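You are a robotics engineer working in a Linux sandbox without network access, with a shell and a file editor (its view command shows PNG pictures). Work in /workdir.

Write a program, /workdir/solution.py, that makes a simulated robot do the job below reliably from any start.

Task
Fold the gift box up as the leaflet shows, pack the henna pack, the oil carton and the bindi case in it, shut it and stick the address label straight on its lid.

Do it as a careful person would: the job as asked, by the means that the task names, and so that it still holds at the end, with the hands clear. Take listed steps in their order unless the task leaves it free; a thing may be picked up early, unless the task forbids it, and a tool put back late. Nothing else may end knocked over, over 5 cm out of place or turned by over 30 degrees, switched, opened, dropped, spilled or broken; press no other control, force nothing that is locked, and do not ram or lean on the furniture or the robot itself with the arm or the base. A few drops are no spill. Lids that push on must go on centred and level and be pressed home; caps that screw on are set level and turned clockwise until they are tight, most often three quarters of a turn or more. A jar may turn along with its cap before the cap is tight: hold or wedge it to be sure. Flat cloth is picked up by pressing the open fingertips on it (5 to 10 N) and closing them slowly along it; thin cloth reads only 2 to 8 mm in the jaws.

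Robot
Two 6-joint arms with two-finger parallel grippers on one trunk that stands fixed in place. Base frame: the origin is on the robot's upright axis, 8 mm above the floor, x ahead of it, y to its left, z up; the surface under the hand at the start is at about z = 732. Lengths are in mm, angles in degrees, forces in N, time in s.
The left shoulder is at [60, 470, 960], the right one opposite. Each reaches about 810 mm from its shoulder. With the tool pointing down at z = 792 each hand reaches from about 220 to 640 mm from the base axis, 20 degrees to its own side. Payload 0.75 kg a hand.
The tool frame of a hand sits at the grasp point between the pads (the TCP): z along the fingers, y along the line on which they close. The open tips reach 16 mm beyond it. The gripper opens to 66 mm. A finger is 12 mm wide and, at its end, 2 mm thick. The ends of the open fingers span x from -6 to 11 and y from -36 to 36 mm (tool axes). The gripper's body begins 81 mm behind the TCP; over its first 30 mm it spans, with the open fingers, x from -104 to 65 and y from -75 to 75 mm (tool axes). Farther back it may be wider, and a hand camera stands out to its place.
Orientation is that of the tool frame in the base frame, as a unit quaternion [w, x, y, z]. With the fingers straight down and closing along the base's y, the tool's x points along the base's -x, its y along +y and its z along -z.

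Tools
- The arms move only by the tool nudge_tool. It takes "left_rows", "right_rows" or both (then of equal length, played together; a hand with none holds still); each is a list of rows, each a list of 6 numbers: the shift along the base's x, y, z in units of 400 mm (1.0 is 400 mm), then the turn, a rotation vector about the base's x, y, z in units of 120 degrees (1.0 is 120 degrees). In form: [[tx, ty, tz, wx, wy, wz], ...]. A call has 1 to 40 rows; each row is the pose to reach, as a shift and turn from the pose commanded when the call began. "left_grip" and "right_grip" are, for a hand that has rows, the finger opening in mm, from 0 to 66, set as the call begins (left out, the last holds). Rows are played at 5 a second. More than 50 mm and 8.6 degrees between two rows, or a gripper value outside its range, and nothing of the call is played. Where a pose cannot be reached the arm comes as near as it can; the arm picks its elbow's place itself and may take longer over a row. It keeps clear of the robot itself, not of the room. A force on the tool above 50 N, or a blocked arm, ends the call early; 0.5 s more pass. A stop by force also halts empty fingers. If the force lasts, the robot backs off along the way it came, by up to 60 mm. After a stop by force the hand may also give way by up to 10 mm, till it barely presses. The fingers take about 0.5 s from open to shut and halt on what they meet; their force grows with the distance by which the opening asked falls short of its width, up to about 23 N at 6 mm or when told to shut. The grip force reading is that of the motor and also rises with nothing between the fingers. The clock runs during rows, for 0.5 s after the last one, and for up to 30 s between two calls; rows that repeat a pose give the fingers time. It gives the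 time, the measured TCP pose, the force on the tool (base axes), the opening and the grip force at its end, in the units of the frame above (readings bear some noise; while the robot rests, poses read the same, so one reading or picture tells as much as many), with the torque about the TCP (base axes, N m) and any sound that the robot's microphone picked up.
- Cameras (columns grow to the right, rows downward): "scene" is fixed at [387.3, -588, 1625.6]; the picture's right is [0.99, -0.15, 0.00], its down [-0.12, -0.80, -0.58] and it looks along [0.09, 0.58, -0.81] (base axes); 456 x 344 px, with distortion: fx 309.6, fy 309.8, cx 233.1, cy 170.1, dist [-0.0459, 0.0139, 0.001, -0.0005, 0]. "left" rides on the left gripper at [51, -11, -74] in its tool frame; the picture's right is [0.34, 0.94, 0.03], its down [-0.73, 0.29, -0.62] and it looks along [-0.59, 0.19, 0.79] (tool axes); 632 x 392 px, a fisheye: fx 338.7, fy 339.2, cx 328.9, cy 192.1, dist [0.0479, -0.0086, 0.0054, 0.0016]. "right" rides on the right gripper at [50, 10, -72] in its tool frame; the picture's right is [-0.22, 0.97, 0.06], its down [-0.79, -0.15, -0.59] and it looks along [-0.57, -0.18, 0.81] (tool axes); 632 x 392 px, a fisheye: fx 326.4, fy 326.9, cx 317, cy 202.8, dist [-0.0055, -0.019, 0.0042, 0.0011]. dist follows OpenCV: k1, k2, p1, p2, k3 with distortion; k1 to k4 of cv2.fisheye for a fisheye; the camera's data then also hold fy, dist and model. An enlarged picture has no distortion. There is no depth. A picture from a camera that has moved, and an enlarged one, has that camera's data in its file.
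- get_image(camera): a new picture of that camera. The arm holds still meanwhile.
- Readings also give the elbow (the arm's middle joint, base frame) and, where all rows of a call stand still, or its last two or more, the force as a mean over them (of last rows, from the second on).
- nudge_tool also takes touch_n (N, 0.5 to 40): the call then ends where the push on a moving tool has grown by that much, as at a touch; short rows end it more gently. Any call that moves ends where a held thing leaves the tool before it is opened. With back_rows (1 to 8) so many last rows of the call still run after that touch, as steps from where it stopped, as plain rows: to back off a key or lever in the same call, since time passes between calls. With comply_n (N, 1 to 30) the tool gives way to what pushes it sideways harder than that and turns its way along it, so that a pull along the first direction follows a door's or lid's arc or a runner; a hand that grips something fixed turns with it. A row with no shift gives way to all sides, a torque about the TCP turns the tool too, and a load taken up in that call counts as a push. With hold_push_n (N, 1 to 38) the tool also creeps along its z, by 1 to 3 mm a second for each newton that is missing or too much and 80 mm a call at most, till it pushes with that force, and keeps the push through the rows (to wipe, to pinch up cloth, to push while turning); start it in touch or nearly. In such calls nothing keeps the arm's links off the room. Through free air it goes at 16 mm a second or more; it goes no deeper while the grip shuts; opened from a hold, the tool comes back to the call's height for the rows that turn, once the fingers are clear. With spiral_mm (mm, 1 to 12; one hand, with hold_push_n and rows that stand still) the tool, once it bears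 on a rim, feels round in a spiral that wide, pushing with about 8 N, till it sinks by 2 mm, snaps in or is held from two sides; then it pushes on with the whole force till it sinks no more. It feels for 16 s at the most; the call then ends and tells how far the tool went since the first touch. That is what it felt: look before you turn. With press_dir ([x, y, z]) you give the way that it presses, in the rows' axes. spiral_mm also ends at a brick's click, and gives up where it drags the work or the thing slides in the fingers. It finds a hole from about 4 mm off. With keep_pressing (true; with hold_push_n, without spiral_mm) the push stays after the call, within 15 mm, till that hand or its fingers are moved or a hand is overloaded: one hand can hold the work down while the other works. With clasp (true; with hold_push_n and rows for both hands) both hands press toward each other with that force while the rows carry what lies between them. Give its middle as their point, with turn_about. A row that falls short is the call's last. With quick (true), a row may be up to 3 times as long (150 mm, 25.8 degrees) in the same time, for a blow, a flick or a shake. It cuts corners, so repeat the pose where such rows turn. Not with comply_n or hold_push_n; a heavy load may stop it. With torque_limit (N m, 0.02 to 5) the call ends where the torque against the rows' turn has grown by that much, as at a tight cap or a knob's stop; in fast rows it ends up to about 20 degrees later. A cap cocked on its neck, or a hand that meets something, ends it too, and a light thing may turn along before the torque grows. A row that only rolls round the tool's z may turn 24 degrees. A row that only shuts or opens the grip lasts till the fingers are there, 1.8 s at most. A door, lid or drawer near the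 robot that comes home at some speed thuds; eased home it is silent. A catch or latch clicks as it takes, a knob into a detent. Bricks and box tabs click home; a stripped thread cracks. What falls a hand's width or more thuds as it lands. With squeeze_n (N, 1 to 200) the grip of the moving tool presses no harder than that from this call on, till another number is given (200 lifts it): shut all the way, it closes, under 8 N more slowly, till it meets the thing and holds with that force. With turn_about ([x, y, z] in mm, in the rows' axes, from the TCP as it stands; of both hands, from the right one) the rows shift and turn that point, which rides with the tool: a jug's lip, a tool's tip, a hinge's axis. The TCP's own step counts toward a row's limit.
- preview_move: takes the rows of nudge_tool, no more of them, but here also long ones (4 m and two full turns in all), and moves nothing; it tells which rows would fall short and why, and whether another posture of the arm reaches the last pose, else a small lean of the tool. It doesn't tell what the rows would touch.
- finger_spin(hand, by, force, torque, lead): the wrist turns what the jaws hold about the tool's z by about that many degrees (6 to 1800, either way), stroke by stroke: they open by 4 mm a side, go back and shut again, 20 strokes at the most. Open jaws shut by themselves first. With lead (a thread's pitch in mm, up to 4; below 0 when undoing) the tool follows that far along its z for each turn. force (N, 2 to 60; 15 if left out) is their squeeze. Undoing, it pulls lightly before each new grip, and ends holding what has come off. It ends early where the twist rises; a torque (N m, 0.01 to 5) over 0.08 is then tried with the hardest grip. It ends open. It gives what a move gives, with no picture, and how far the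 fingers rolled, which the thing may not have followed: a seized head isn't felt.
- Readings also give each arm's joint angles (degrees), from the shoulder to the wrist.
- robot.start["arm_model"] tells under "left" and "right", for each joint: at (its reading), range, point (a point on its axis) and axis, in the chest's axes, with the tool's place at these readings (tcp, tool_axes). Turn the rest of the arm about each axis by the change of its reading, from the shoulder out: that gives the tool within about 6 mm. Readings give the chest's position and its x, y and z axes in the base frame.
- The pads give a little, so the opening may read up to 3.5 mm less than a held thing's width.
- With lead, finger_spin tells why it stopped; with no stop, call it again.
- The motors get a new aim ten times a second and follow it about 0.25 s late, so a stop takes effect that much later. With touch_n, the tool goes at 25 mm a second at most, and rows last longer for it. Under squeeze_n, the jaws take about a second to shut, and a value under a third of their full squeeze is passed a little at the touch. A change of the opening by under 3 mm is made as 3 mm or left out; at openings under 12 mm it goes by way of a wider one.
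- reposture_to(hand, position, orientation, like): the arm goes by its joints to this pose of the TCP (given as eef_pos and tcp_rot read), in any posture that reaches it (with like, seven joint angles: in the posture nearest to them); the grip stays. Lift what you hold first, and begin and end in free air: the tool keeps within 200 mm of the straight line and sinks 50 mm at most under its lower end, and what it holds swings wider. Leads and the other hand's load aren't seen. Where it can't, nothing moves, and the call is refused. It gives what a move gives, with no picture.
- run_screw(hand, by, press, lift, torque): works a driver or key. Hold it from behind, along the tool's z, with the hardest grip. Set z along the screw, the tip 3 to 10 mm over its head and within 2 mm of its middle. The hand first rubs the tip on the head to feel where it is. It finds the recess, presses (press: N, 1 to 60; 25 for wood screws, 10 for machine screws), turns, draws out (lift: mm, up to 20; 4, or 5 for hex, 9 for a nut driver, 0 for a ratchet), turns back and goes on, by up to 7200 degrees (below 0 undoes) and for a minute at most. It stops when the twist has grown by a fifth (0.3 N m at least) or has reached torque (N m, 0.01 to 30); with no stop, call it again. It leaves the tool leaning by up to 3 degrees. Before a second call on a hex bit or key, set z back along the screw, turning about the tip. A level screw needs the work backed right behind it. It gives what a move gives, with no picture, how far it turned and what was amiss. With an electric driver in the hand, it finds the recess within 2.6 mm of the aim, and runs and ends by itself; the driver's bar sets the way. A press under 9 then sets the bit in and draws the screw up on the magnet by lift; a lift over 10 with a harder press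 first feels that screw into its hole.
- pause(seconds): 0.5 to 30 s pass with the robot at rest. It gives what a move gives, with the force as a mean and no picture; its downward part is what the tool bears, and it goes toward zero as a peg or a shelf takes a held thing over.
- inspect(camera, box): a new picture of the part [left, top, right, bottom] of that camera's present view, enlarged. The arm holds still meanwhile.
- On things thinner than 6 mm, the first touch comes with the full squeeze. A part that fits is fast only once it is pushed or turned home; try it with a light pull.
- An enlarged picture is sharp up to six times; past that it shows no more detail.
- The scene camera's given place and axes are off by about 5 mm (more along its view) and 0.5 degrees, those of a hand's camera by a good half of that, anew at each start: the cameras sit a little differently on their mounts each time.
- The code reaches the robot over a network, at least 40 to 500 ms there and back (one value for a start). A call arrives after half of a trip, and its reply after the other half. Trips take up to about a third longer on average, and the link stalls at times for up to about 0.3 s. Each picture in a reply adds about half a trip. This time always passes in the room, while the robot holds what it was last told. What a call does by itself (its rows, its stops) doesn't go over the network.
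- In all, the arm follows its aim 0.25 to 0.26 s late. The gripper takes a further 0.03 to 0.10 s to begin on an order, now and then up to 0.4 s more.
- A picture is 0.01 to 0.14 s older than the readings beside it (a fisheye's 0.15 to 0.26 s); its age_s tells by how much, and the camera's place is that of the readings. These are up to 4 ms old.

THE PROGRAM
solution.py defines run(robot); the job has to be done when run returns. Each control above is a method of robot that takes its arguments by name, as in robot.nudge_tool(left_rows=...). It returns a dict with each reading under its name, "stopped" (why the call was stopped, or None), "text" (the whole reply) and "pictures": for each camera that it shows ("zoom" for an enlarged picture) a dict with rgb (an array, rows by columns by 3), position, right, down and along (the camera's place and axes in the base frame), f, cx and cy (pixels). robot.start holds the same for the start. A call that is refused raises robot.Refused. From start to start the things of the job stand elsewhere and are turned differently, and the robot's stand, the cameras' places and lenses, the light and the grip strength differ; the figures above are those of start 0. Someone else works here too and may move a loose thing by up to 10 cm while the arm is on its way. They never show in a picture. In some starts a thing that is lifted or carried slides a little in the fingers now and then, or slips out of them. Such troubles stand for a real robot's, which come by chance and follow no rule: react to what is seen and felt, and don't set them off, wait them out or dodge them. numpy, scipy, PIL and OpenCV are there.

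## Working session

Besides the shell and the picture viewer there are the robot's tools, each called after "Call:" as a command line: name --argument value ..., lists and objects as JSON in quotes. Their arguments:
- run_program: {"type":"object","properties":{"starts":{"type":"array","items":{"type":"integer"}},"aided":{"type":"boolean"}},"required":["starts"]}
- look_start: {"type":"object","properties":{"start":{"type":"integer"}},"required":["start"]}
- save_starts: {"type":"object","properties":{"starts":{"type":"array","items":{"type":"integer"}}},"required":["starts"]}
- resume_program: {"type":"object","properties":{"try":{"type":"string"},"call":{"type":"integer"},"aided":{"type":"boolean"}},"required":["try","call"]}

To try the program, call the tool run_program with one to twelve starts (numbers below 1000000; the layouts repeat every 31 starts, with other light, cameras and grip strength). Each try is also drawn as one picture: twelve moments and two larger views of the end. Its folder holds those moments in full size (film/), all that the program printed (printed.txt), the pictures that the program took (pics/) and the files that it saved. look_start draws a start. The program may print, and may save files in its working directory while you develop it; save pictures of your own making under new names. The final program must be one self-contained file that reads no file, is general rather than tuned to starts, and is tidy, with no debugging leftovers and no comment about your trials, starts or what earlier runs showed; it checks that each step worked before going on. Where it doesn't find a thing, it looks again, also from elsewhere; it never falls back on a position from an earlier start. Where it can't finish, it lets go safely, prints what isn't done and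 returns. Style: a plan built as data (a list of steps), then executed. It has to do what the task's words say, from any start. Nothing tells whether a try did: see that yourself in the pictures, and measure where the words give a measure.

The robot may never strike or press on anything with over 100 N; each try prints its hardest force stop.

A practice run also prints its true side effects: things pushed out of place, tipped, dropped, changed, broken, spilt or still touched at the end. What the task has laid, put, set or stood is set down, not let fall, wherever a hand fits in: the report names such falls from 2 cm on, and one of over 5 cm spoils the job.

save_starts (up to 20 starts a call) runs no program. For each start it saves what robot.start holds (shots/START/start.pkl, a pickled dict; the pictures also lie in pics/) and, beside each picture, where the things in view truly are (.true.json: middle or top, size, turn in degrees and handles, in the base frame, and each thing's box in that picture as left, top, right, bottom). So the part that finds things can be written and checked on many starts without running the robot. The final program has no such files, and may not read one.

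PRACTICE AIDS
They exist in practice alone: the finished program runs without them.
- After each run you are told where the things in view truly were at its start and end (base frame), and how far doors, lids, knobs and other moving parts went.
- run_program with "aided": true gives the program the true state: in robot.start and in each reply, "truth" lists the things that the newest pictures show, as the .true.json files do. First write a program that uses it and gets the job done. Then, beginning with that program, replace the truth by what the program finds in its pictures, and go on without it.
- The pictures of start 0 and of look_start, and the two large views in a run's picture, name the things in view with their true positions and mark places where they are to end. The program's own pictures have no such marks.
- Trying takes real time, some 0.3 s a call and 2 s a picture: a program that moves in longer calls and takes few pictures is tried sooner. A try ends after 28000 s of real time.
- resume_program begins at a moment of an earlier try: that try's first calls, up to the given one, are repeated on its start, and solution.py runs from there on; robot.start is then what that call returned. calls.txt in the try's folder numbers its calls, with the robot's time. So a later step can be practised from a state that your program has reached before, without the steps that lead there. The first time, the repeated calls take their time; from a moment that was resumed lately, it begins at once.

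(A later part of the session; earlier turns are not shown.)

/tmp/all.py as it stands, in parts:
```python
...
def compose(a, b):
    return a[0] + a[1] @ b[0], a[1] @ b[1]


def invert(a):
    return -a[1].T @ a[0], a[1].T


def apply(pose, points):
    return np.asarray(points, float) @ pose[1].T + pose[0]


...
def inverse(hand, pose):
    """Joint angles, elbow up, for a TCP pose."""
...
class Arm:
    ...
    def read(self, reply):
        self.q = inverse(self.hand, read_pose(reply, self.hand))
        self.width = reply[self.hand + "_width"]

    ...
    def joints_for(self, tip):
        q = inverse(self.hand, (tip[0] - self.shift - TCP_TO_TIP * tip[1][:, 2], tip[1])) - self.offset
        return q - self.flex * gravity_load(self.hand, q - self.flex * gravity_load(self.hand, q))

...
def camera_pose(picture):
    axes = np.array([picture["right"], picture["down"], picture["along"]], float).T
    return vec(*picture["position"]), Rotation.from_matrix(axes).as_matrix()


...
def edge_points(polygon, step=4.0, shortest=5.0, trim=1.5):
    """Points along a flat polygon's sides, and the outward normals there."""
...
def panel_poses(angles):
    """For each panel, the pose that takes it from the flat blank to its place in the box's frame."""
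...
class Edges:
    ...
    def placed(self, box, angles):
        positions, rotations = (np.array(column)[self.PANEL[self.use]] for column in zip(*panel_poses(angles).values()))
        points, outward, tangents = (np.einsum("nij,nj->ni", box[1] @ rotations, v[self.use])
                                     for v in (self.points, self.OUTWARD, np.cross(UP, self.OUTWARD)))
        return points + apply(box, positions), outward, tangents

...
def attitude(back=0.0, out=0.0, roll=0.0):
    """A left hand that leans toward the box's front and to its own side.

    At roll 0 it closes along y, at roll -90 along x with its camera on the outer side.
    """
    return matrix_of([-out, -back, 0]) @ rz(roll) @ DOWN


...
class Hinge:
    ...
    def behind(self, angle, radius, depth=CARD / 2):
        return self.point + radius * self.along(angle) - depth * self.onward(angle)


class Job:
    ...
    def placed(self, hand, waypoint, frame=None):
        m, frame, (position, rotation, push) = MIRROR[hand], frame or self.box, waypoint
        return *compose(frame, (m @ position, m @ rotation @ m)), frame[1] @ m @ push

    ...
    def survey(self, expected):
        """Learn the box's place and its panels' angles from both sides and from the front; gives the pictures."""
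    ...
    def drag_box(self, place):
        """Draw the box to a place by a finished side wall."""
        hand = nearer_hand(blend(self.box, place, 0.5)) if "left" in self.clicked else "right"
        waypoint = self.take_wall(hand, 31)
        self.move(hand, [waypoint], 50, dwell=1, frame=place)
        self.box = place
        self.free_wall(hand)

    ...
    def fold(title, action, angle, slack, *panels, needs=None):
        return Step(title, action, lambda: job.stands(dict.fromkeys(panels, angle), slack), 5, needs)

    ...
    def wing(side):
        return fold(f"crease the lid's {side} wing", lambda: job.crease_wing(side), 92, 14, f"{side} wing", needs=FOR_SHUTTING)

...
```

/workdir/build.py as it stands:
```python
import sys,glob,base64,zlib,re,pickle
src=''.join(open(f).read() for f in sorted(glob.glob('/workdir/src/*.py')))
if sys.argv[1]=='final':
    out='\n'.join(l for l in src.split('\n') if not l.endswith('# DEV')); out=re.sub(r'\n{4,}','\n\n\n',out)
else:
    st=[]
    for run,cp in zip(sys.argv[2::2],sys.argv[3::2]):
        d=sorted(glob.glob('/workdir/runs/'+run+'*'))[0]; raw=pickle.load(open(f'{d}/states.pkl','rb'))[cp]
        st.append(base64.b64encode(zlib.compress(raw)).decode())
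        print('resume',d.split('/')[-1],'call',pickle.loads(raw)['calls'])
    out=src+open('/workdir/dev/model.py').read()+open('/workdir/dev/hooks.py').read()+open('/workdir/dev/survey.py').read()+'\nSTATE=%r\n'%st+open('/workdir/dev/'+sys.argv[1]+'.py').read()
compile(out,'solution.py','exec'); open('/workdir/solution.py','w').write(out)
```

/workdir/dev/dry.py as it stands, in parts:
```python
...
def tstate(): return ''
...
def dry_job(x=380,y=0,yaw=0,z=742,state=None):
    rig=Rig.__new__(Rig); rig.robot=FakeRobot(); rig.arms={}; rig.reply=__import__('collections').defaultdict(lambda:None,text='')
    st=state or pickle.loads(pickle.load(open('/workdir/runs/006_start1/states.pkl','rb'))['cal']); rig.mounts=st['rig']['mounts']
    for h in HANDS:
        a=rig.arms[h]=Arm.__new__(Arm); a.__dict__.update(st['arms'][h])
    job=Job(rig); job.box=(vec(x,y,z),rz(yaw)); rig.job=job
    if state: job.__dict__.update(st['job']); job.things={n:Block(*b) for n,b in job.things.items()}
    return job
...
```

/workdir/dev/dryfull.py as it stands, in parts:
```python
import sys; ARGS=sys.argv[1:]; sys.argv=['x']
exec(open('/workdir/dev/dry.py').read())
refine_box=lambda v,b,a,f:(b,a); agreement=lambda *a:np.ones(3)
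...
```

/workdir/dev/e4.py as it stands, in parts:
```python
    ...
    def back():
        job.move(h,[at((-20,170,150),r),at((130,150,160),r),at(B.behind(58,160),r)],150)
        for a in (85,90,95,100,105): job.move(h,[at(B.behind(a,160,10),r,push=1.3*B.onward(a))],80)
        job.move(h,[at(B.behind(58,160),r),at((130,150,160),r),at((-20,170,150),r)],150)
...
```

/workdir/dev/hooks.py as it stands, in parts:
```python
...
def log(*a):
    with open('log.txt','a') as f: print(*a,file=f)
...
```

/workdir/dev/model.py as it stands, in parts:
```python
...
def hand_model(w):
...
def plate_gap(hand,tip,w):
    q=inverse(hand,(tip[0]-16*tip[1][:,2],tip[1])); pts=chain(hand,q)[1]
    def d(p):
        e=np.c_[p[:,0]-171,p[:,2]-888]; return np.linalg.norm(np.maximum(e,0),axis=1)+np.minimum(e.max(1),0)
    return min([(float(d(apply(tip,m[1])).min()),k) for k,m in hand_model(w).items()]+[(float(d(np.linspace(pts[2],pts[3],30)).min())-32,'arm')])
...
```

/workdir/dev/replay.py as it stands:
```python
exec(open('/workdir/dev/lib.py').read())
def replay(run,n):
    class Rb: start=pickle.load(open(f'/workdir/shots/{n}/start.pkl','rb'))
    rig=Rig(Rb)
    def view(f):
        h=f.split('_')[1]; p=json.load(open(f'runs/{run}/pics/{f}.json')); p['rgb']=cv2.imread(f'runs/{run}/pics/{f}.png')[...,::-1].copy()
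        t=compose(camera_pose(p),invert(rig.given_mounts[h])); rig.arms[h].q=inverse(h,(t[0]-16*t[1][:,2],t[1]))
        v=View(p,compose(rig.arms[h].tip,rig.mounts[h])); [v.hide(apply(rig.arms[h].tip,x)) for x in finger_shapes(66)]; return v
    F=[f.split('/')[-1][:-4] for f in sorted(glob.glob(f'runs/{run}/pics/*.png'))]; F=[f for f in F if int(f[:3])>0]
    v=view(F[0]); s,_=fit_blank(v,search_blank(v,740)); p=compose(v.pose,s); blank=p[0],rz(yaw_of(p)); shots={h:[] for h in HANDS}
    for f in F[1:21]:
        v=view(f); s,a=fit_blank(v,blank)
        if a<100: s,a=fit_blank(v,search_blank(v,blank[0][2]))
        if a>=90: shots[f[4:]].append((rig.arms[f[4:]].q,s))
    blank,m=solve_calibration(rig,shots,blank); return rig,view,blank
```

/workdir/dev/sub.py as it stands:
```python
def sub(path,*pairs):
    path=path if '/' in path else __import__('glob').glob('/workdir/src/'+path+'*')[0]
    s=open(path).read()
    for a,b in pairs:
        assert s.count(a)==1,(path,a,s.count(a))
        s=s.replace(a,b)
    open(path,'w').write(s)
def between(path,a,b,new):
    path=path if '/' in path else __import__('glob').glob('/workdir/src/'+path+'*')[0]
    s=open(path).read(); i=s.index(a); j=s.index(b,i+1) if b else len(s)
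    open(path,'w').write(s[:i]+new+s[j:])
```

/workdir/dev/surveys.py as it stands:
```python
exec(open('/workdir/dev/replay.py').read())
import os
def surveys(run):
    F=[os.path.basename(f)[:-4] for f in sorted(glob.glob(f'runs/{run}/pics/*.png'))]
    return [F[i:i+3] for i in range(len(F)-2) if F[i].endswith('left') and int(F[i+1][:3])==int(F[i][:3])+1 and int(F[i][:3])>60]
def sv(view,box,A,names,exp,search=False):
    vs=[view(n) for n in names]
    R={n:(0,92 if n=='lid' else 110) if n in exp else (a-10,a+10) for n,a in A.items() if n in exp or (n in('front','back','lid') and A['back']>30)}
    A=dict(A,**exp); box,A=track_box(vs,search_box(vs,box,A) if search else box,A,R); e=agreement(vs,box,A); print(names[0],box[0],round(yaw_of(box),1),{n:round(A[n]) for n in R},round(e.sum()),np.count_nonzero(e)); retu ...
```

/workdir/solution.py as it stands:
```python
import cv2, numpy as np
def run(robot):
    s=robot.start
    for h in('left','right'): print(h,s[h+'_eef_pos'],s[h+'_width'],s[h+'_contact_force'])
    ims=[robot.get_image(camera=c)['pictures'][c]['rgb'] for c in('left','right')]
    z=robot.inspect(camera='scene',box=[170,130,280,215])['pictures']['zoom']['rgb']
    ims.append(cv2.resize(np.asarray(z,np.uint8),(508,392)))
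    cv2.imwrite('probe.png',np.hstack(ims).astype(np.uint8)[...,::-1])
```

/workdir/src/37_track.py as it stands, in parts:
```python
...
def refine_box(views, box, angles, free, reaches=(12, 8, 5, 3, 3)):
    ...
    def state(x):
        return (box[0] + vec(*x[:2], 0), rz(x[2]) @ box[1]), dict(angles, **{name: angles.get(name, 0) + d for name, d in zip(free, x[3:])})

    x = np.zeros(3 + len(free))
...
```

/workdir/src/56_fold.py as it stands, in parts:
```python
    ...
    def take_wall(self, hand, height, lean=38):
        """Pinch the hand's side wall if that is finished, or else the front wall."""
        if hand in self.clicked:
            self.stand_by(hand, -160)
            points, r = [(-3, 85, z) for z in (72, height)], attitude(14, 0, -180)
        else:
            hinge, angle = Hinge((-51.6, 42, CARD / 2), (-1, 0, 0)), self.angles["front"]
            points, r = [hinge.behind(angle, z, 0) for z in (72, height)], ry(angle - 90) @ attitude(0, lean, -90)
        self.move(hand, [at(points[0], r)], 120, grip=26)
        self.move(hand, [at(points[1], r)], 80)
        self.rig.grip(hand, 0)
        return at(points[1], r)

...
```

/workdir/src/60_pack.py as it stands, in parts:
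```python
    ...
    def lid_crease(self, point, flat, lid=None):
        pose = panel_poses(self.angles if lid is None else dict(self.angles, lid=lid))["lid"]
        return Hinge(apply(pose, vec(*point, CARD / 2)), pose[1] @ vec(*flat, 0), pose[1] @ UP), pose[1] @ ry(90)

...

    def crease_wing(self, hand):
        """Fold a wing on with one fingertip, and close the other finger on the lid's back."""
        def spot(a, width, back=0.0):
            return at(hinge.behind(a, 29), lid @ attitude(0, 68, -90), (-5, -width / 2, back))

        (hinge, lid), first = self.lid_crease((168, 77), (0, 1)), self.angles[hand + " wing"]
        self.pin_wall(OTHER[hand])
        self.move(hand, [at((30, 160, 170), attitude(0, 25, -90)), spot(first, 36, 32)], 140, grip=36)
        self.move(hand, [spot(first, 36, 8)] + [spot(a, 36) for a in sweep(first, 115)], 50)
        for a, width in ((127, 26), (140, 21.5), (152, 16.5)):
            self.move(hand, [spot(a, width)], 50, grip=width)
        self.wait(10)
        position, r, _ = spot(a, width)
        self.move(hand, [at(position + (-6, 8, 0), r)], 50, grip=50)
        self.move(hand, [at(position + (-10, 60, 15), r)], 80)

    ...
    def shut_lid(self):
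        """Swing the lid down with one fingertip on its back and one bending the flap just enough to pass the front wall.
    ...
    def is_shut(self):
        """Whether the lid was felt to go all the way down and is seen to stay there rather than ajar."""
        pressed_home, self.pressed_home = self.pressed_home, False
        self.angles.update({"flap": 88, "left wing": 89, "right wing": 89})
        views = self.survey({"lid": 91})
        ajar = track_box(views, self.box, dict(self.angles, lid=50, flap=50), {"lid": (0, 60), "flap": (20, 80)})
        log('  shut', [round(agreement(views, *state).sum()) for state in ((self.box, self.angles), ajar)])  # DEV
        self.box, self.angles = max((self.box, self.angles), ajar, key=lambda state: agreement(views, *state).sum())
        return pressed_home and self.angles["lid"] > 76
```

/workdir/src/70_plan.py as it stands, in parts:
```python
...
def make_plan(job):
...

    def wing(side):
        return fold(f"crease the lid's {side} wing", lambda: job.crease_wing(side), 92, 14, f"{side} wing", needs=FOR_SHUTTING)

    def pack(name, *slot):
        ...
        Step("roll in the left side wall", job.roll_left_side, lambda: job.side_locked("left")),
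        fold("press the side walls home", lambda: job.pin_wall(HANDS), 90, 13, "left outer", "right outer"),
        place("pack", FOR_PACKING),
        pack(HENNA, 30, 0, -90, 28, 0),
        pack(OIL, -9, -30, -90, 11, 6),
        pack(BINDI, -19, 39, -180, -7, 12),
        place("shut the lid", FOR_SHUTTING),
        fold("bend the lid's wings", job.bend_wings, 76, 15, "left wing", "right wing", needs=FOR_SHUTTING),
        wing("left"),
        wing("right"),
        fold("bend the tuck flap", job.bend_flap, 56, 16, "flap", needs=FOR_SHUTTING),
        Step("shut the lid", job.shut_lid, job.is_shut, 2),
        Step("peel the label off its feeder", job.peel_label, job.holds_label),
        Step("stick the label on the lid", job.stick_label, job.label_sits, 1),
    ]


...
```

```bash
cd /workdir && cat > /tmp/dg.py <<'EOF'
import sys; sys.argv=['x']
exec(open('/workdir/dev/dry.py').read())
job=dry_job(); A={k:90.0 for k in PANELS}; A.update({'floor':0,'lid':2,'flap':56,'left wing':85,'right wing':85})
cards={n:apply(p,edge_points(PANELS[n][3],4)[0]+1.5*UP) for n,p in panel_poses(A).items()}
def test(name,pts,r,held):
    worst=(99,); plate=(99,); jm=99
    for s in np.linspace(0,1,5):
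        t=(pts[0]*(1-s)+pts[1]*s,r)
        for k,p in hand_model(38).items():
            for n,c in cards.items():
                if not(k.startswith('fin') and n in held): worst=min(worst,(round((apply(invert(t),c)@p[2][:,:3].T+p[2][:,3]).max(1).min()),k,n))
        for x,y in itertools.product((358,395),(-20,50)):
            job.box=(vec(x,y,742),rz(0)); T=job.placed('left',at(*t))[:2]; q=job.arms['left'].joints_for(T); jm=min(jm,np.minimum(q-JOINT_LOW,JOINT_HIGH-q).min()); g=plate_gap('left',T,38); plate=min(plate,(round(g[0]),g[1]))
    print(name,worst,plate,round(jm))
for x,l,z in((-3,14,31),(-18,20,31),(-18,24,40),(-14,28,40),(-20,28,40),(-24,22,42),(-10,34,40)):
    test(('side',x,l,z),[vec(x,85,75),vec(x,85,z)],attitude(l,0,-180),[k for k in PANELS if 'left' in k and 'wing' not in k])
for y,l in((42,38),(42,50),(20,10),(0,0),(20,0)):
    test(('front',y,l),[vec(-51.6,y,75),vec(-51.6,y,31)],attitude(0,l,-90),['front'])
EOF
python3 /tmp/dg.py
```

```text
('side', -3, 14, 31) (-13, 'cam', 'flap') (41, 'mount') 27
('side', -18, 20, 31) (0, 'cam', 'flap') (13, 'mount') 28
('side', -18, 24, 40) (4, 'cam', 'flap') (5, 'mount') 28
('side', -14, 28, 40) (7, 'cam', 'flap') (3, 'mount') 27
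('side', -20, 28, 40) (7, 'fin+1', 'front') (-3, 'mount') 27
('side', -24, 22, 42) (4, 'cam', 'flap') (3, 'mount') 29
('side', -10, 34, 40) (9, 'fin+1', 'front') (-1, 'mount') 27
('front', 42, 38) (-9, 'rail', 'left wing') (57, 'rail') 16
('front', 42, 50) (-9, 'fin+1', 'left top') (57, 'rail') 20
('front', 20, 10) (-14, 'rail', 'flap') (57, 'rail') 23
('front', 0, 0) (-12, 'rail', 'flap') (57, 'rail') 12
('front', 20, 0) (-12, 'rail', 'flap') (57, 'rail') 17
```

```bash
cd /workdir && cat > /tmp/p.py <<'EOF'
exec(open('/workdir/dev/sub.py').read())
sub('56',('''            points, r = [(-3, 85, z) for z in (72, height)], attitude(14, 0, -180)
''','''            x, back = (-18, 21) if self.angles[hand + " wing"] > 30 else (-3, 14)
            points, r = [(x, 85, z) for z in (72, height)], attitude(back, 0, -180)
'''),("Pinch the hand's side wall if that is finished, or else the front wall.","Pinch the hand's side wall, clear of a bent wing, if that wall is finished; or else the front wall."))
EOF
python3 /tmp/p.py; ls runs/132_start137/pics; cat > /tmp/q.py <<'EOF'
exec(open('/workdir/dev/surveys.py').read())
rig,view,blank=replay('127_start137',137); S={int(s[0][:3]):s for s in surveys('127_start137')}
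box=(vec(380.7,3.9,blank[0][2]),rz(-3))
for run in('131','132'):
  for h in HANDS:
    p=json.load(open(sorted(glob.glob(f'runs/{run}_start137/pics/*{h}.json'))[-1])); t=compose(camera_pose(p),invert(rig.given_mounts[h])); rig.arms[h].q=inverse(h,(t[0]-16*t[1][:,2],t[1])); T=compose(invert(box),rig.arms[h].tip); print(run,h,T[0],T[1][:,1],T[1][:,2])
job=Job(rig); job.angles.update(back=90,lid=0); hinge,lid=job.lid_crease((168,77),(0,1)); w=at(hinge.behind(152,29),lid@attitude(0,68,-90),(-5,-8.25,0)); print(w[0],w[1][:,1],w[1][:,2])
EOF
python3 /tmp/q.py
```

```text
646_left.json
646_left.png
647_right.json
647_right.png
648_zoom.json
648_zoom.png
131 left [-19.74 175.35 126.21] [0.98 0.04 0.17] [ 0.18 -0.34 -0.92]
131 right [ -1.68 -82.    55.43] [0.01 0.8  0.6 ] [-0.   0.6 -0.8]
132 left [ 49.87  59.02 113.18] [ 1.    0.01 -0.02] [ 0.   -0.93 -0.37]
132 right [ -4.41 -80.76  55.43] [0.01 0.8  0.6 ] [-0.01  0.6  -0.8 ]
[ 44.91  53.97 113.26] [ 1.  0. -0.] [-0.   -0.93 -0.37]
```

Call:
resume_program --try "127_start137" --call 581

```text
start 137: the program ran to its end; ended at 1159 s after 3 calls; force stops 0; side effects: bk box right roll is still touched; picture: runs/133_start137/film.png
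truly, at the start (base frame, mm): gift box middle [376.0, -114.0, 750.0], turned -100.0 degrees; henna pack middle [558.0, 292.0, 764.0], turned 127.0 degrees; gift box inside top [379.0, -115.0, 751.0], turned -100.0 degrees; oil carton middle [492.0, 243.0, 767.0], turned -151.0 degrees; bindi case middle [403.0, 224.0, 763.0], turned -34.0 degrees; address label middle [387.0, -433.0, 823.0], turned -126.0 degrees; gift box left inner wall middle [406.0, 57.0, 750.0], turned to -0.0 degrees (shut 90.0, open 0.0); gift box left wall top middle [401.0, 28.0, 750.0], turned to -0.0 degrees (shut 90.0, open 0.0); gift box left outer wall middle [396.0, -1.0, 750.0], turned to -0.0 degrees (shut 90.0, open 0.0); gift board middle [479.0, 243.0, 752.0], turned -60.0 degrees; gift box left front ear middle [319.0, 5.0, 750.0], turned to -0.0 degrees (shut 90.0, open 0.0); gift box left back ear middle [470.0, -22.0, 750.0], turned to 0.0 degrees (shut 90.0, open 0.0); gift box right outer wall middle [355.0, -227.0, 750.0], turned to -0.0 degrees (shut 90.0, open 0.0); gift box right wall top middle [350.0, -257.0, 750.0], turned to -0.0 degrees (shut 90.0, open 0.0); gift box right back ear middle [432.0, -233.0, 750.0], turned to 0.0 degrees (shut 90.0, open 0.0); gift box right front ear middle [281.0, -206.0, 750.0], turned to -0.0 degrees (shut 90.0, open 0.0)
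truly, at the end (base frame, mm): gift box middle [383.0, 3.0, 751.0], turned -92.0 degrees; henna pack middle [415.0, -1.0, 761.0], turned 90.0 degrees; gift box inside top [387.0, 3.0, 752.0], turned -92.0 degrees; oil carton middle [378.0, -29.0, 763.0], turned -93.0 degrees; bindi case middle [373.0, 45.0, 760.0], turned 177.0 degrees; address label middle [387.0, -433.0, 823.0], turned -126.0 degrees; gift box right wall top middle [379.0, -83.0, 802.0], turned to 95.1 degrees (shut 90.0, open 0.0); gift box right outer wall middle [379.0, -86.0, 776.0], turned to 89.4 degrees (shut 90.0, open 0.0); gift box right inner wall middle [380.0, -79.0, 776.0], turned to 84.1 degrees (shut 90.0, open 0.0); gift box right front ear middle [350.0, -81.0, 775.0], turned to 89.4 degrees (shut 90.0, open 0.0); gift box left lid wing middle [419.0, 79.0, 856.0], turned to 85.1 degrees (shut 90.0, open 0.0); gift box right lid wing middle [414.0, -82.0, 854.0], turned to 72.7 degrees (shut 90.0, open 0.0); gift box lid middle [435.0, 0.0, 854.0], turned to -0.4 degrees (shut 90.0, open 0.0); gift box left wall top middle [386.0, 87.0, 805.0], turned to 84.7 degrees (shut 90.0, open 0.0); gift box tuck flap middle [436.0, -1.0, 926.0], turned to 0.0 degrees (shut 90.0, open 0.0); gift box front wall middle [331.0, 5.0, 777.0], turned to 89.5 degrees (shut 90.0, open 0.0)
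truly, parts that move: gift box left inner wall turns from 90 (shut) to 0 (open) degrees: -0 at the start, -0 to -0 on the way, -0 at the end; gift box left wall top turns from 90 (shut) to 0 (open) degrees: -0 at the start, -0 to 84.7 on the way, 84.7 at the end; gift box left outer wall turns from 90 (shut) to 0 (open) degrees: -0 at the start, -0 to -0 on the way, -0 at the end; gift box left front ear turns from 90 (shut) to 0 (open) degrees: -0 at the start, -0 to -0 on the way, -0 at the end; gift box left back ear turns from 90 (shut) to 0 (open) degrees: 0 at the start, 0 to 0 on the way, 0 at the end; gift box right outer wall turns from 90 (shut) to 0 (open) degrees: -0 at the start, -0 to 89.5 on the way, 89.4 at the end; gift box right wall top turns from 90 (shut) to 0 (open) degrees: -0 at the start, -0 to 95.1 on the way, 95.1 at the end; gift box right back ear turns from 90 (shut) to 0 (open) degrees: 0 at the start, 0 to 0 on the way, 0 at the end
left [454.6, 92.0, 872.7] 35.6 [-4.1, 2.0, 1.1]
right [364.0, -82.4, 811.5] 0.0 [3.1, 2.2, 20.9]
```

```bash
cd /workdir && sed -i "s/('131','132')/('133',)/" /tmp/q.py && python3 /tmp/q.py; cp runs/133_start137/probe.png /tmp/a.png
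```

```text
133 left [ 76.    80.78 123.87] [ 1.    0.   -0.02] [-0.01 -0.93 -0.38]
133 right [ -1.84 -82.15  55.41] [0.02 0.8  0.6 ] [-0.   0.6 -0.8]
[ 44.91  53.97 113.26] [ 1.  0. -0.] [-0.   -0.93 -0.37]
```

```bash
cd /workdir && grep -n "refine_box(" src/* | cut -c1-150; cat > /tmp/p.py <<'EOF'
exec(open('/workdir/dev/sub.py').read())
sub('37',('''        return (box[0] + vec(*x[:2], 0), rz(x[2]) @ box[1]), dict(angles, **{name: angles.get(name, 0) + d for name, d in zip(free, x[3:])})
''','''        changed = {name: angles.get(name, 0) + change for name, change in zip(free, np.clip(x[3:], -10, 10))}
        return (box[0] + vec(*x[:2], 0), rz(x[2]) @ box[1]), dict(angles, **changed)
'''))
sub('60',('''    def crease_wing(self, hand):
        """Fold a wing on with one fingertip, and close the other finger on the lid's back."""
''','''    def crease_wing(self, sides):
        """Fold the slackest of some wings on with one fingertip, and close the other finger on the lid's back."""
'''),('''        (hinge, lid), first = self.lid_crease((168, 77), (0, 1)), self.angles[hand + " wing"]
''','''        hand = min(sides, key=lambda side: self.angles[side + " wing"])
        (hinge, lid), first = self.lid_crease((168, 77), (0, 1)), min(self.angles[hand + " wing"], 78)
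'''))
sub('70',('''    def wing(side):
        return fold(f"crease the lid's {side} wing", lambda: job.crease_wing(side), 92, 14, f"{side} wing", needs=FOR_SHUTTING)
''','''    def wings(title, *sides):
        return fold(title, lambda: job.crease_wing(sides), 92, 13, *(f"{side} wing" for side in sides), needs=FOR_SHUTTING)
'''),('''        wing("left"),
        wing("right"),
''','''        wings("crease the lid's left wing", "left"),
        wings("crease the lid's other wing", "right", "left"),
'''))
EOF
python3 /tmp/p.py; python3 - <<'EOF'
import pickle,numpy as np,glob
R=pickle.load(open('/tmp/evalmask.pkl','rb'))
w=[(TA[k],TA[k]+res[1]['ang'][k]) for _,_,TA,res in R for k in res[1]['ang'] if 'wing' in k]
print(np.sort([round(b) for a,b in w if a<79]),np.sort([round(b) for a,b in w if a>=79]))
EOF
cat src/65_label*
```

```text
src/37_track.py:71:def refine_box(views, box, angles, free, reaches=(12, 8, 5, 3, 3)):
src/37_track.py:99:        box, angles = refine_box(views, box, angles, [], (12, 7, 4))
src/37_track.py:104:    refined = refine_box(views, box, angles, list(ranges), (5, 3, 3))
src/60_pack.py:64:        state = refine_box([view], self.box, self.angles, [])
[70 72 73 73 73 73 73 73 73 74 74 74 74 74 74 74 74 74 74 74 74 74 74 74
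 75 75 75 75 75 76 80 80] [83 83 84 84 85 85 85 85 85 85 85 85 85 85 85 85 86 86 86 86 87 87 88 88
 90 90 90 91 95]

    # ------------------------------------------------------------ the label

    @staticmethod
    def hook(point, lean, width=66, angle=0):
        """The nearer fingertip under the label's end. Till the label has risen, the other finger must stay above the feeder."""
        depth = np.interp(angle, (25, 58), (min(10, 66 * sin(lean) - 3), 10))
        return at(point, attitude(lean, 0, -90), (2, -width / 2, -depth))

    def go_over_label(self):
        """Gives the frame of the feeder's edge, and the most that the robot's body lets the hand lean there."""
        edge = compose(self.find(LABEL).pose, (vec(-15, 0, 0), np.eye(3)))
        self.travel("right", self.placed("right", self.hook((-20, 0, 45), 9), edge), 105)
        for lean in (15, 12, 9, 7):
            hooking, pinching = self.hook((-34, 0, 0), lean), self.hook((-15, 0, 16), lean, 0, 58)
            if self.rig.would_reach("right", [self.placed("right", waypoint, edge) for waypoint in (hooking, pinching)]):
                return edge, lean
        return edge, 5

    def nudge_feeder(self, edge, distance):
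        """Ease the feeder away from the robot's body, with the open fingers astride its farther front corner."""
        side = np.copysign(1, yaw_of(edge))

        def spot(x, z, force=0.0):
            return at((x - 6, 50 * side, z), rz(28 * side) @ attitude(-6, 0, -90), (2, -33, 0), (force, 0, 0))

        self.move("right", [spot(-12, 45)], grip=66, dwell=2, frame=edge)
        self.move("right", [spot(-12, -14), spot(-2, -14), spot(0, -14, 11), spot(distance, -14, 11)], 25, frame=edge)
        self.move("right", [spot(distance - 12, z) for z in (-14, 45)], 40, frame=edge)

    def peel_label(self):
        """Hook the label's free end upward with one fingertip, pinch it and peel it off the feeder."""
        self.rest(HANDS)
        hinge, (edge, lean) = Hinge((0, 0, 0), (-1, 0, 0)), self.go_over_label()
        if lean < 9 and self.feeder_leeway > 8:
            self.nudge_feeder(edge, self.feeder_leeway)
            before, (edge, lean) = edge, self.go_over_label()
            self.feeder_leeway -= np.linalg.norm(edge[0] - before[0])
        self.move("right", [self.hook((-31, 0, z), lean) for z in (25, 1)], 60, dwell=1, frame=edge)
        self.move("right", [self.hook(hinge.behind(a, 23 - a / 40, 0), lean, 66, a) for a in sweep(0, 58)], 25, dwell=1, frame=edge)
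        for width, dwell in ((44, 0), (22, 0), (0, 4)):
            self.move("right", [self.hook(hinge.behind(58, 21.5, 0), lean, width, 58)], 55, width, dwell, edge)
        self.move("right", [self.hook(point, lean, 0, 58) for point in ((0, 0, 45), (15, 0, 75), (25, 0, 110))], 30, frame=edge)

    def holds_label(self):
        """Hold the label aslant over the lid, and see with the other hand's camera how it sits in the fingers."""
        self.things.pop(LABEL, None)
        over = self.placed("right", at((0, 0, LID_HEIGHT + 58), attitude(42, 0, -90)))
        self.travel("right", over, 150)
        self.rig.move({"right": [over]}, dwell=1)
        guess = Block(LABEL, (apply(self.arms["right"].tip, (2, 0, 22.6)), self.box[1] @ ry(48)), USUAL_SIZES[LABEL])
        views = []
        for point, r in (((45, 105, 140), attitude(-12, 25, -105)), ((90, 85, 150), attitude(-12, 18, -130))):
            self.move("left", [at(point, r)], 150, grip=66, dwell=1)
            views.append(self.rig.look("left"))
        self.stand_by("left")
        label, shares = fit_block(views, guess, (4, 4, 1, 0.01, 4, 8, 0.01, 0.01, 0.01), (30, 20, 12, 8, 5, 4))
        log('  in hand', shares, apply(invert(guess.pose), label.pose[0]), turn_of(guess.pose[1].T @ label.pose[1]))  # DEV
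        if shares.mean() > 0.42:
            self.things[LABEL] = label
        return LABEL in self.things

    def stick_label(self):
        """Set the label's far end on the lid, lay it down, pin that end, let go and press the rest on."""
        hinge, (centre, axes) = Hinge((LID_MIDDLE + 37, 0, LID_HEIGHT), (-1, 0, 0)), self.things[LABEL].pose
        pinch, r = self.unplaced("right", self.arms["right"].tip, (centre, axes))
        r = ry(48) @ rz(atan2(r[1, 2], r[0, 2])) @ ry(-48) @ attitude(42, 0, -90)
        path = [hinge.behind(a, 39 - pinch[0] - (48 - a) / 20, 0) + (0, pinch[1], 0) for a in sweep(48, 8)]
        self.move("right", [at(point, r) for point in [path[0] + 8 * UP] + path], 30)
        pressing, edge = attitude(-10, 55, -90), (10, 0, 0)

        def press(x, above=0.0, force=0.0):
            return at((LID_MIDDLE + x, 0, LID_HEIGHT + above), pressing, edge, -force * UP)

        self.move("left", [at((25, 120, 130), pressing, edge), press(27, 10)], 140, grip=0)
        self.move("left", [press(27), press(27, 0, 7)], 30, dwell=2)
        self.move("right", [at(path[-1], r, (0, -5, 0))], 30, grip=10, dwell=2)
        self.move("right", [at(path[-1] + shift, r, (0, -5, 0)) for shift in ((-20, 0, 6), (-25, 20, 40))], 35)
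        self.stand_by("right")
        for x in sweep(32, -32, 13):
            self.move("left", [press(x, 12), press(x), press(x, 0, 6), press(x, 0, 6), press(x), press(x, 12)], 40)

    def label_sits(self):
        """Whether the label is seen to lie straight in the middle of the lid."""
        self.survey({"lid": 91})
        self.rest("right")
        views = list(itertools.islice(self.look_round("left", apply(self.box, (LID_MIDDLE, 0, LID_HEIGHT)), 210), 2))
        guess = search_block(views, LABEL, USUAL_SIZES[LABEL], self.box[0][2] + LID_HEIGHT, self.box[0], 60)
        label, shares = fit_block(views, guess, (4, 4, 1, 1, 2, 5, 0.01, 0.01, 0.01), (6, 4, 4))
        position, _ = pose = compose(invert(self.box), label.pose)
        log('  label', shares, position, yaw_of(pose))  # DEV
        return shares.mean() > 0.5 and np.hypot(position[0] - LID_MIDDLE, position[1]) < 15 and abs(wrap(yaw_of(pose), 180)) < 8
```

```bash
cd /workdir && sed -i 's/job.crease_wing(sides), 92, 13,/job.crease_wing(sides), 93, 13,/' src/70_plan* && cat > dev/e71.py <<'EOF'
def experiment(job):
    z=job.box[0][2]; E={'left wing':93,'right wing':93,'flap':56}; print(tstate())
    for p,a in(((360,25),9),((375,-50),-5),((375,-5),0)):
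        job.drag_box((vec(*p,z),rz(a))); job.survey(E); print(job.box[0],{k:round(job.angles[k]) for k in E},[x for x in tstate().split() if x[:2] in('Lw','Rw','fl')])
    job.crease_wing(("right","left")); job.survey(E); print({k:round(job.angles[k]) for k in E})
    job.shut_lid(); print(job.is_shut())
EOF
python3 build.py e71 118_start117 s26
```

```text
resume 118_start117 call 621
```

Call:
resume_program --try "118_start117" --call 621 --aided true

```text
start 117: the program ran to its end; ended at 1524 s after 91 calls; force stops 0; side effects: none; picture: runs/134_start117/film.png
truly, at the start (base frame, mm): gift box middle [281.0, 26.0, 737.0], turned -84.0 degrees; henna pack middle [400.0, 220.0, 753.0], turned -1.0 degrees; gift box inside top [285.0, 26.0, 739.0], turned -84.0 degrees; oil carton middle [406.0, 306.0, 755.0], turned -24.0 degrees; bindi case middle [411.0, 381.0, 752.0], turned -44.0 degrees; address label middle [242.0, -374.0, 811.0], turned -79.0 degrees; gift box right back ear middle [367.0, -73.0, 737.0], turned to 0.0 degrees (shut 90.0, open 0.0); gift box right outer wall middle [292.0, -88.0, 737.0], turned to -0.0 degrees (shut 90.0, open 0.0); gift box right wall top middle [295.0, -118.0, 737.0], turned to -0.0 degrees (shut 90.0, open 0.0); gift box back wall middle [359.0, 34.0, 737.0], turned to -0.0 degrees (shut 90.0, open 0.0); gift box right lid wing middle [444.0, -55.0, 737.0], turned to 0.0 degrees (shut 90.0, open 0.0); gift box right inner wall middle [298.0, -147.0, 737.0], turned to -0.0 degrees (shut 90.0, open 0.0); gift box lid middle [434.0, 41.0, 737.0], turned to -0.0 degrees (shut 90.0, open 0.0); gift box right front ear middle [215.0, -88.0, 737.0], turned to -0.0 degrees (shut 90.0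, open 0.0); gift box left inner wall middle [264.0, 199.0, 737.0], turned to -0.0 degrees (shut 90.0, open 0.0); gift board middle [404.0, 321.0, 740.0], turned -175.0 degrees
truly, at the end (base frame, mm): address label middle [242.0, -374.0, 811.0], turned -79.0 degrees; gift box left wall top middle [372.0, 81.0, 790.0], turned to 95.0 degrees (shut 90.0, open 0.0); gift box right wall top middle [375.0, -90.0, 790.0], turned to 91.7 degrees (shut 90.0, open 0.0); gift box left outer wall middle [372.0, 84.0, 764.0], turned to 89.5 degrees (shut 90.0, open 0.0); gift box left lid wing middle [373.0, 73.0, 769.0], turned to 88.8 degrees (shut 90.0, open 0.0); gift box right outer wall middle [375.0, -93.0, 764.0], turned to 89.5 degrees (shut 90.0, open 0.0); gift box left inner wall middle [372.0, 77.0, 764.0], turned to 84.2 degrees (shut 90.0, open 0.0); gift box right lid wing middle [376.0, -82.0, 769.0], turned to 88.8 degrees (shut 90.0, open 0.0); gift box right inner wall middle [375.0, -86.0, 765.0], turned to 87.5 degrees (shut 90.0, open 0.0); gift box lid middle [374.0, -4.0, 788.0], turned to 91.5 degrees (shut 90.0, open 0.0); gift box tuck flap middle [325.0, -5.0, 763.0], turned to 88.0 degrees (shut 90.0, open 0.0); gift box front wall middle [322.0, -5.0, 764.0], turned to 89.3 degrees (shut 90.0, open 0.0); label feeder middle [286.0, -366.0, 773.0], turned -79.0 degrees; gift box back wall middle [425.0, -4.0, 764.0], turned to 91.1 degrees (shut 90.0, open 0.0); gift board middle [442.0, 335.0, 740.0], turned -161.0 degrees; gift box leaflet middle [766.0, -48.0, 869.0], turned -90.0 degrees
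truly, parts that move: gift box right back ear turns from 90 (shut) to 0 (open) degrees: 0 at the start, -1 to 153.8 on the way, 89.4 at the end; gift box right outer wall turns from 90 (shut) to 0 (open) degrees: -0 at the start, -0 to 91.1 on the way, 89.5 at the end; gift box right wall top turns from 90 (shut) to 0 (open) degrees: -0 at the start, -0 to 97.8 on the way, 91.7 at the end; gift box back wall turns from 90 (shut) to 0 (open) degrees: -0 at the start, -0 to 109.2 on the way, 91.1 at the end; gift box right lid wing turns from 90 (shut) to 0 (open) degrees: 0 at the start, -0.8 to 146.4 on the way, 88.8 at the end; gift box right inner wall turns from 90 (shut) to 0 (open) degrees: -0 at the start, -0 to 113 on the way, 87.5 at the end; gift box lid turns from 90 (shut) to 0 (open) degrees: -0 at the start, -2.9 to 91.5 on the way, 91.5 at the end; gift box right front ear turns from 90 (shut) to 0 (open) degrees: -0 at the start, -4.6 to 156.1 on the way, 89.4 at the end
box[384, 6, 737] y1 t0 F=90? B=90? lid=2? flap=56? Lfe=89 Lbe=89? Lo=90 Lt=95 Li=84 Lw=85 Rfe=89 Rbe=89? Ro=90 Rt=94 Ri=85 Rw=87
[362.62  27.2  737.05] {'left wing': 87, 'right wing': 87, 'flap': 57} ['flap=56?', 'Lw=85', 'Rw=87']
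[375.44 -49.58 737.05] {'left wing': 84, 'right wing': 87, 'flap': 56} ['flap=56?', 'Lw=85', 'Rw=87']
[374.91  -7.7  737.05] {'left wing': 83, 'right wing': 87, 'flap': 56} ['flap=56?', 'Lw=85', 'Rw=87']
{'left wing': 84, 'right wing': 87, 'flap': 56}
True
```

```bash
cd /workdir && python3 build.py final && cp solution.py dev/solution_135.py && wc -l solution.py && awk 'length>140' solution.py | wc -l && grep -c "DEV\| log(\|traceback\|pickle" solution.py
```

```text
1955 solution.py
0
0
```

Call:
run_program --starts '[146,147,149,150,151,152,153,154,155,156,157,158]'

```text
start 146: the program ran to its end; ended at 1491 s after 699 calls; force stops 0; side effects: none; picture: runs/135_start146/film.png
truly, at the start (base frame, mm): gift box middle [338.0, -18.0, 745.0], turned -87.0 degrees; henna pack middle [448.0, 392.0, 761.0], turned -153.0 degrees; gift box inside top [342.0, -17.0, 747.0], turned -87.0 degrees; oil carton middle [503.0, 326.0, 763.0], turned 128.0 degrees; bindi case middle [537.0, 249.0, 761.0], turned -19.0 degrees; address label middle [366.0, -395.0, 819.0], turned -92.0 degrees; gift box right outer wall middle [344.0, -132.0, 745.0], turned to -0.0 degrees (shut 90.0, open 0.0); gift box back wall middle [416.0, -14.0, 745.0], turned to -0.0 degrees (shut 90.0, open 0.0); gift box right back ear middle [420.0, -121.0, 745.0], turned to 0.0 degrees (shut 90.0, open 0.0); gift box front wall middle [261.0, -21.0, 745.0], turned to 0.0 degrees (shut 90.0, open 0.0); gift box right wall top middle [345.0, -162.0, 745.0], turned to -0.0 degrees (shut 90.0, open 0.0); gift box right front ear middle [267.0, -128.0, 745.0], turned to -0.0 degrees (shut 90.0, open 0.0); gift box right inner wall middle [346.0, -191.0, 745.0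], turned to -0.0 degrees (shut 90.0, open 0.0); gift box lid middle [492.0, -10.0, 745.0], turned to -0.0 degrees (shut 90.0, open 0.0); gift box right lid wing middle [498.0, -106.0, 745.0], turned to 0.0 degrees (shut 90.0, open 0.0); gift box left outer wall middle [333.0, 97.0, 745.0], turned to -0.0 degrees (shut 90.0, open 0.0)
truly, at the end (base frame, mm): address label middle [394.0, 5.0, 798.0], turned -91.0 degrees; label feeder middle [410.0, -396.0, 781.0], turned -92.0 degrees; gift board middle [493.0, 324.0, 748.0], turned 21.0 degrees; gift box left wall top middle [395.0, 92.0, 798.0], turned to 94.8 degrees (shut 90.0, open 0.0); gift box right wall top middle [393.0, -78.0, 798.0], turned to 93.0 degrees (shut 90.0, open 0.0); gift box left outer wall middle [395.0, 95.0, 772.0], turned to 89.5 degrees (shut 90.0, open 0.0); gift box right outer wall middle [393.0, -82.0, 772.0], turned to 89.5 degrees (shut 90.0, open 0.0); gift box left inner wall middle [395.0, 88.0, 772.0], turned to 84.4 degrees (shut 90.0, open 0.0); gift box right inner wall middle [393.0, -75.0, 772.0], turned to 86.2 degrees (shut 90.0, open 0.0); gift box right lid wing middle [394.0, -71.0, 777.0], turned to 88.8 degrees (shut 90.0, open 0.0); gift box lid middle [394.0, 7.0, 796.0], turned to 91.5 degrees (shut 90.0, open 0.0)
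truly, parts that move: gift box right outer wall turns from 90 (shut) to 0 (open) degrees: -0 at the start, -0 to 91.1 on the way, 89.5 at the end; gift box back wall turns from 90 (shut) to 0 (open) degrees: -0 at the start, -0 to 105.2 on the way, 91.1 at the end; gift box right back ear turns from 90 (shut) to 0 (open) degrees: 0 at the start, -1.1 to 151.9 on the way, 89.4 at the end; gift box front wall turns from 90 (shut) to 0 (open) degrees: 0 at the start, 0 to 137 on the way, 89.3 at the end; gift box right wall top turns from 90 (shut) to 0 (open) degrees: -0 at the start, -0 to 99.4 on the way, 93 at the end; gift box right front ear turns from 90 (shut) to 0 (open) degrees: -0 at the start, -4.9 to 155.9 on the way, 89.4 at the end; gift box right inner wall turns from 90 (shut) to 0 (open) degrees: -0 at the start, -0 to 107.7 on the way, 86.2 at the end; gift box lid turns from 90 (shut) to 0 (open) degrees: -0 at the start, -1.6 to 91.5 on the way, 91.5 at the end
The box is folded, packed, shut and labelled.

start 147: the program ran to its end; ended at 1659 s after 736 calls; force stops 0; side effects: none; picture: runs/135_start147/film.png
truly, at the start (base frame, mm): gift box middle [299.0, 25.0, 747.0], turned -91.0 degrees; henna pack middle [538.0, 309.0, 761.0], turned 143.0 degrees; gift box inside top [303.0, 25.0, 748.0], turned -91.0 degrees; oil carton middle [456.0, 299.0, 764.0], turned 128.0 degrees; bindi case middle [379.0, 245.0, 762.0], turned -65.0 degrees; address label middle [371.0, -414.0, 820.0], turned -90.0 degrees; gift box right outer wall middle [298.0, -90.0, 747.0], turned to -0.0 degrees (shut 90.0, open 0.0); gift box right front ear middle [221.0, -82.0, 747.0], turned to -0.0 degrees (shut 90.0, open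 0.0); gift box right wall top middle [297.0, -120.0, 747.0], turned to -0.0 degrees (shut 90.0, open 0.0); gift box right inner wall middle [297.0, -149.0, 747.0], turned to -0.0 degrees (shut 90.0, open 0.0); gift box right back ear middle [374.0, -83.0, 747.0], turned to 0.0 degrees (shut 90.0, open 0.0); gift box left wall top middle [300.0, 170.0, 747.0], turned to -0.0 degrees (shut 90.0, open 0.0); gift box front wall middle [221.0, 25.0, 747.0], turned to 0.0 degrees (shut 90.0, open 0.0); gift box left inner wall middle [300.0, 199.0, 747.0], turned to -0.0 degrees (shut 90.0, open 0.0); gift box left outer wall middle [300.0, 140.0, 747.0], turned to -0.0 degrees (shut 90.0, open 0.0); gift box left back ear middle [376.0, 131.0, 747.0], turned to 0.0 degrees (shut 90.0, open 0.0)
truly, at the end (base frame, mm): address label middle [375.0, -7.0, 799.0], turned -90.0 degrees; label feeder middle [415.0, -414.0, 783.0], turned -90.0 degrees; gift board middle [465.0, 277.0, 749.0], turned -72.0 degrees; gift box right wall top middle [377.0, -89.0, 800.0], turned to 86.7 degrees (shut 90.0, open 0.0); gift box left wall top middle [376.0, 81.0, 800.0], turned to 91.9 degrees (shut 90.0, open 0.0); gift box right outer wall middle [377.0, -93.0, 773.0], turned to 89.5 degrees (shut 90.0, open 0.0); gift box left outer wall middle [376.0, 85.0, 773.0], turned to 89.5 degrees (shut 90.0, open 0.0); gift box right inner wall middle [377.0, -85.0, 774.0], turned to 92.5 degrees (shut 90.0, open 0.0); gift box right lid wing middle [378.0, -81.0, 778.0], turned to 88.8 degrees (shut 90.0, open 0.0); gift box left inner wall middle [376.0, 77.0, 774.0], turned to 87.3 degrees (shut 90.0, open 0.0); gift box lid middle [377.0, -4.0, 797.0], turned to 91.5 degrees (shut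 90.0, open 0.0); gift box front wall middle [325.0, -4.0, 773.0], turned to 89.3 degrees (shut 90.0, open 0.0)
truly, parts that move: gift box right outer wall turns from 90 (shut) to 0 (open) degrees: -0 at the start, -0 to 91.3 on the way, 89.5 at the end; gift box right front ear turns from 90 (shut) to 0 (open) degrees: -0 at the start, -3.7 to 158.9 on the way, 89.4 at the end; gift box right wall top turns from 90 (shut) to 0 (open) degrees: -0 at the start, -0 to 98 on the way, 86.7 at the end; gift box right inner wall turns from 90 (shut) to 0 (open) degrees: -0 at the start, -0.1 to 111.3 on the way, 92.5 at the end; gift box right back ear turns from 90 (shut) to 0 (open) degrees: 0 at the start, -1.1 to 150.8 on the way, 89.4 at the end; gift box left wall top turns from 90 (shut) to 0 (open) degrees: -0 at the start, -0.5 to 98.8 on the way, 91.9 at the end; gift box front wall turns from 90 (shut) to 0 (open) degrees: 0 at the start, 0 to 136.4 on the way, 89.3 at the end; gift box left inner wall turns from 90 (shut) to 0 (open) degrees: -0 at the start, -0 to 110.9 on the way, 87.3 at the end
The box is folded, packed, shut and labelled.

start 149: the program ran to its end; ended at 1551 s after 682 calls; force stops 0; side effects: none; picture: runs/135_start149/film.png
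truly, at the start (base frame, mm): gift box middle [395.0, 28.0, 737.0], turned -70.0 degrees; henna pack middle [385.0, 317.0, 752.0], turned 1.0 degrees; gift box inside top [399.0, 29.0, 739.0], turned -70.0 degrees; oil carton middle [388.0, 394.0, 754.0], turned 112.0 degrees; bindi case middle [410.0, 483.0, 751.0], turned -5.0 degrees; address label middle [478.0, -308.0, 811.0], turned -66.0 degrees; gift box front wall middle [322.0, 1.0, 737.0], turned to 0.0 degrees (shut 90.0, open 0.0); gift box right front ear middle [360.0, -99.0, 737.0], turned to -0.0 degrees (shut 90.0, open 0.0); gift box right outer wall middle [435.0, -80.0, 737.0], turned to -0.0 degrees (shut 90.0, open 0.0); gift board middle [397.0, 401.0, 739.0], turned 169.0 degrees; gift box right wall top middle [445.0, -108.0, 737.0], turned to -0.0 degrees (shut 90.0, open 0.0); gift box left front ear middle [286.0, 102.0, 737.0], turned to -0.0 degrees (shut 90.0, open 0.0); gift box back wall middle [468.0, 55.0, 737.0], turned to -0.0 degrees (shut 90.0, open 0.0); gift box right inner wall middle [455.0, -135.0, 737.0], turned to -0.0 degrees (shut 90.0, open 0.0); gift box left outer wall middle [355.0, 136.0, 737.0], turned to -0.0 degrees (shut 90.0, open 0.0); gift box right back ear middle [504.0, -46.0, 737.0], turned to 0.0 degrees (shut 90.0, open 0.0)
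truly, at the end (base frame, mm): address label middle [370.0, 0.0, 789.0], turned -90.0 degrees; gift board middle [397.0, 400.0, 739.0], turned 169.0 degrees; label feeder middle [518.0, -290.0, 773.0], turned -66.0 degrees; gift box right wall top middle [372.0, -87.0, 790.0], turned to 88.0 degrees (shut 90.0, open 0.0); gift box left wall top middle [371.0, 84.0, 790.0], turned to 94.8 degrees (shut 90.0, open 0.0); gift box right outer wall middle [372.0, -90.0, 764.0], turned to 89.5 degrees (shut 90.0, open 0.0); gift box left outer wall middle [371.0, 87.0, 764.0], turned to 89.5 degrees (shut 90.0, open 0.0); gift box right inner wall middle [372.0, -83.0, 765.0], turned to 91.2 degrees (shut 90.0, open 0.0); gift box left inner wall middle [371.0, 80.0, 764.0], turned to 84.4 degrees (shut 90.0, open 0.0); gift box left lid wing middle [372.0, 76.0, 769.0], turned to 88.8 degrees (shut 90.0, open 0.0); gift box lid middle [372.0, -2.0, 788.0], turned to 91.5 degrees (shut 90.0, open 0.0)
truly, parts that move: gift box front wall turns from 90 (shut) to 0 (open) degrees: 0 at the start, 0 to 136.2 on the way, 89.3 at the end; gift box right front ear turns from 90 (shut) to 0 (open) degrees: -0 at the start, -3.3 to 161.8 on the way, 89.5 at the end; gift box right outer wall turns from 90 (shut) to 0 (open) degrees: -0 at the start, -0 to 93.1 on the way, 89.5 at the end; gift box right wall top turns from 90 (shut) to 0 (open) degrees: -0 at the start, -0.6 to 90.6 on the way, 88 at the end; gift box left front ear turns from 90 (shut) to 0 (open) degrees: -0 at the start, -3.3 to 155.7 on the way, 89.4 at the end; gift box back wall turns from 90 (shut) to 0 (open) degrees: -0 at the start, -0 to 110 on the way, 91.2 at the end; gift box right inner wall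 turns from 90 (shut) to 0 (open) degrees: -0 at the start, -0.1 to 112.1 on the way, 91.2 at the end; gift box left outer wall turns from 90 (shut) to 0 (open) degrees: -0 at the start, -0 to 90.6 on the way, 89.5 at the end
The box is folded, packed, shut and labelled.

start 150: the program ran to its end; ended at 2039 s after 794 calls; force stops 0; side effects: none; picture: runs/135_start150/film.png
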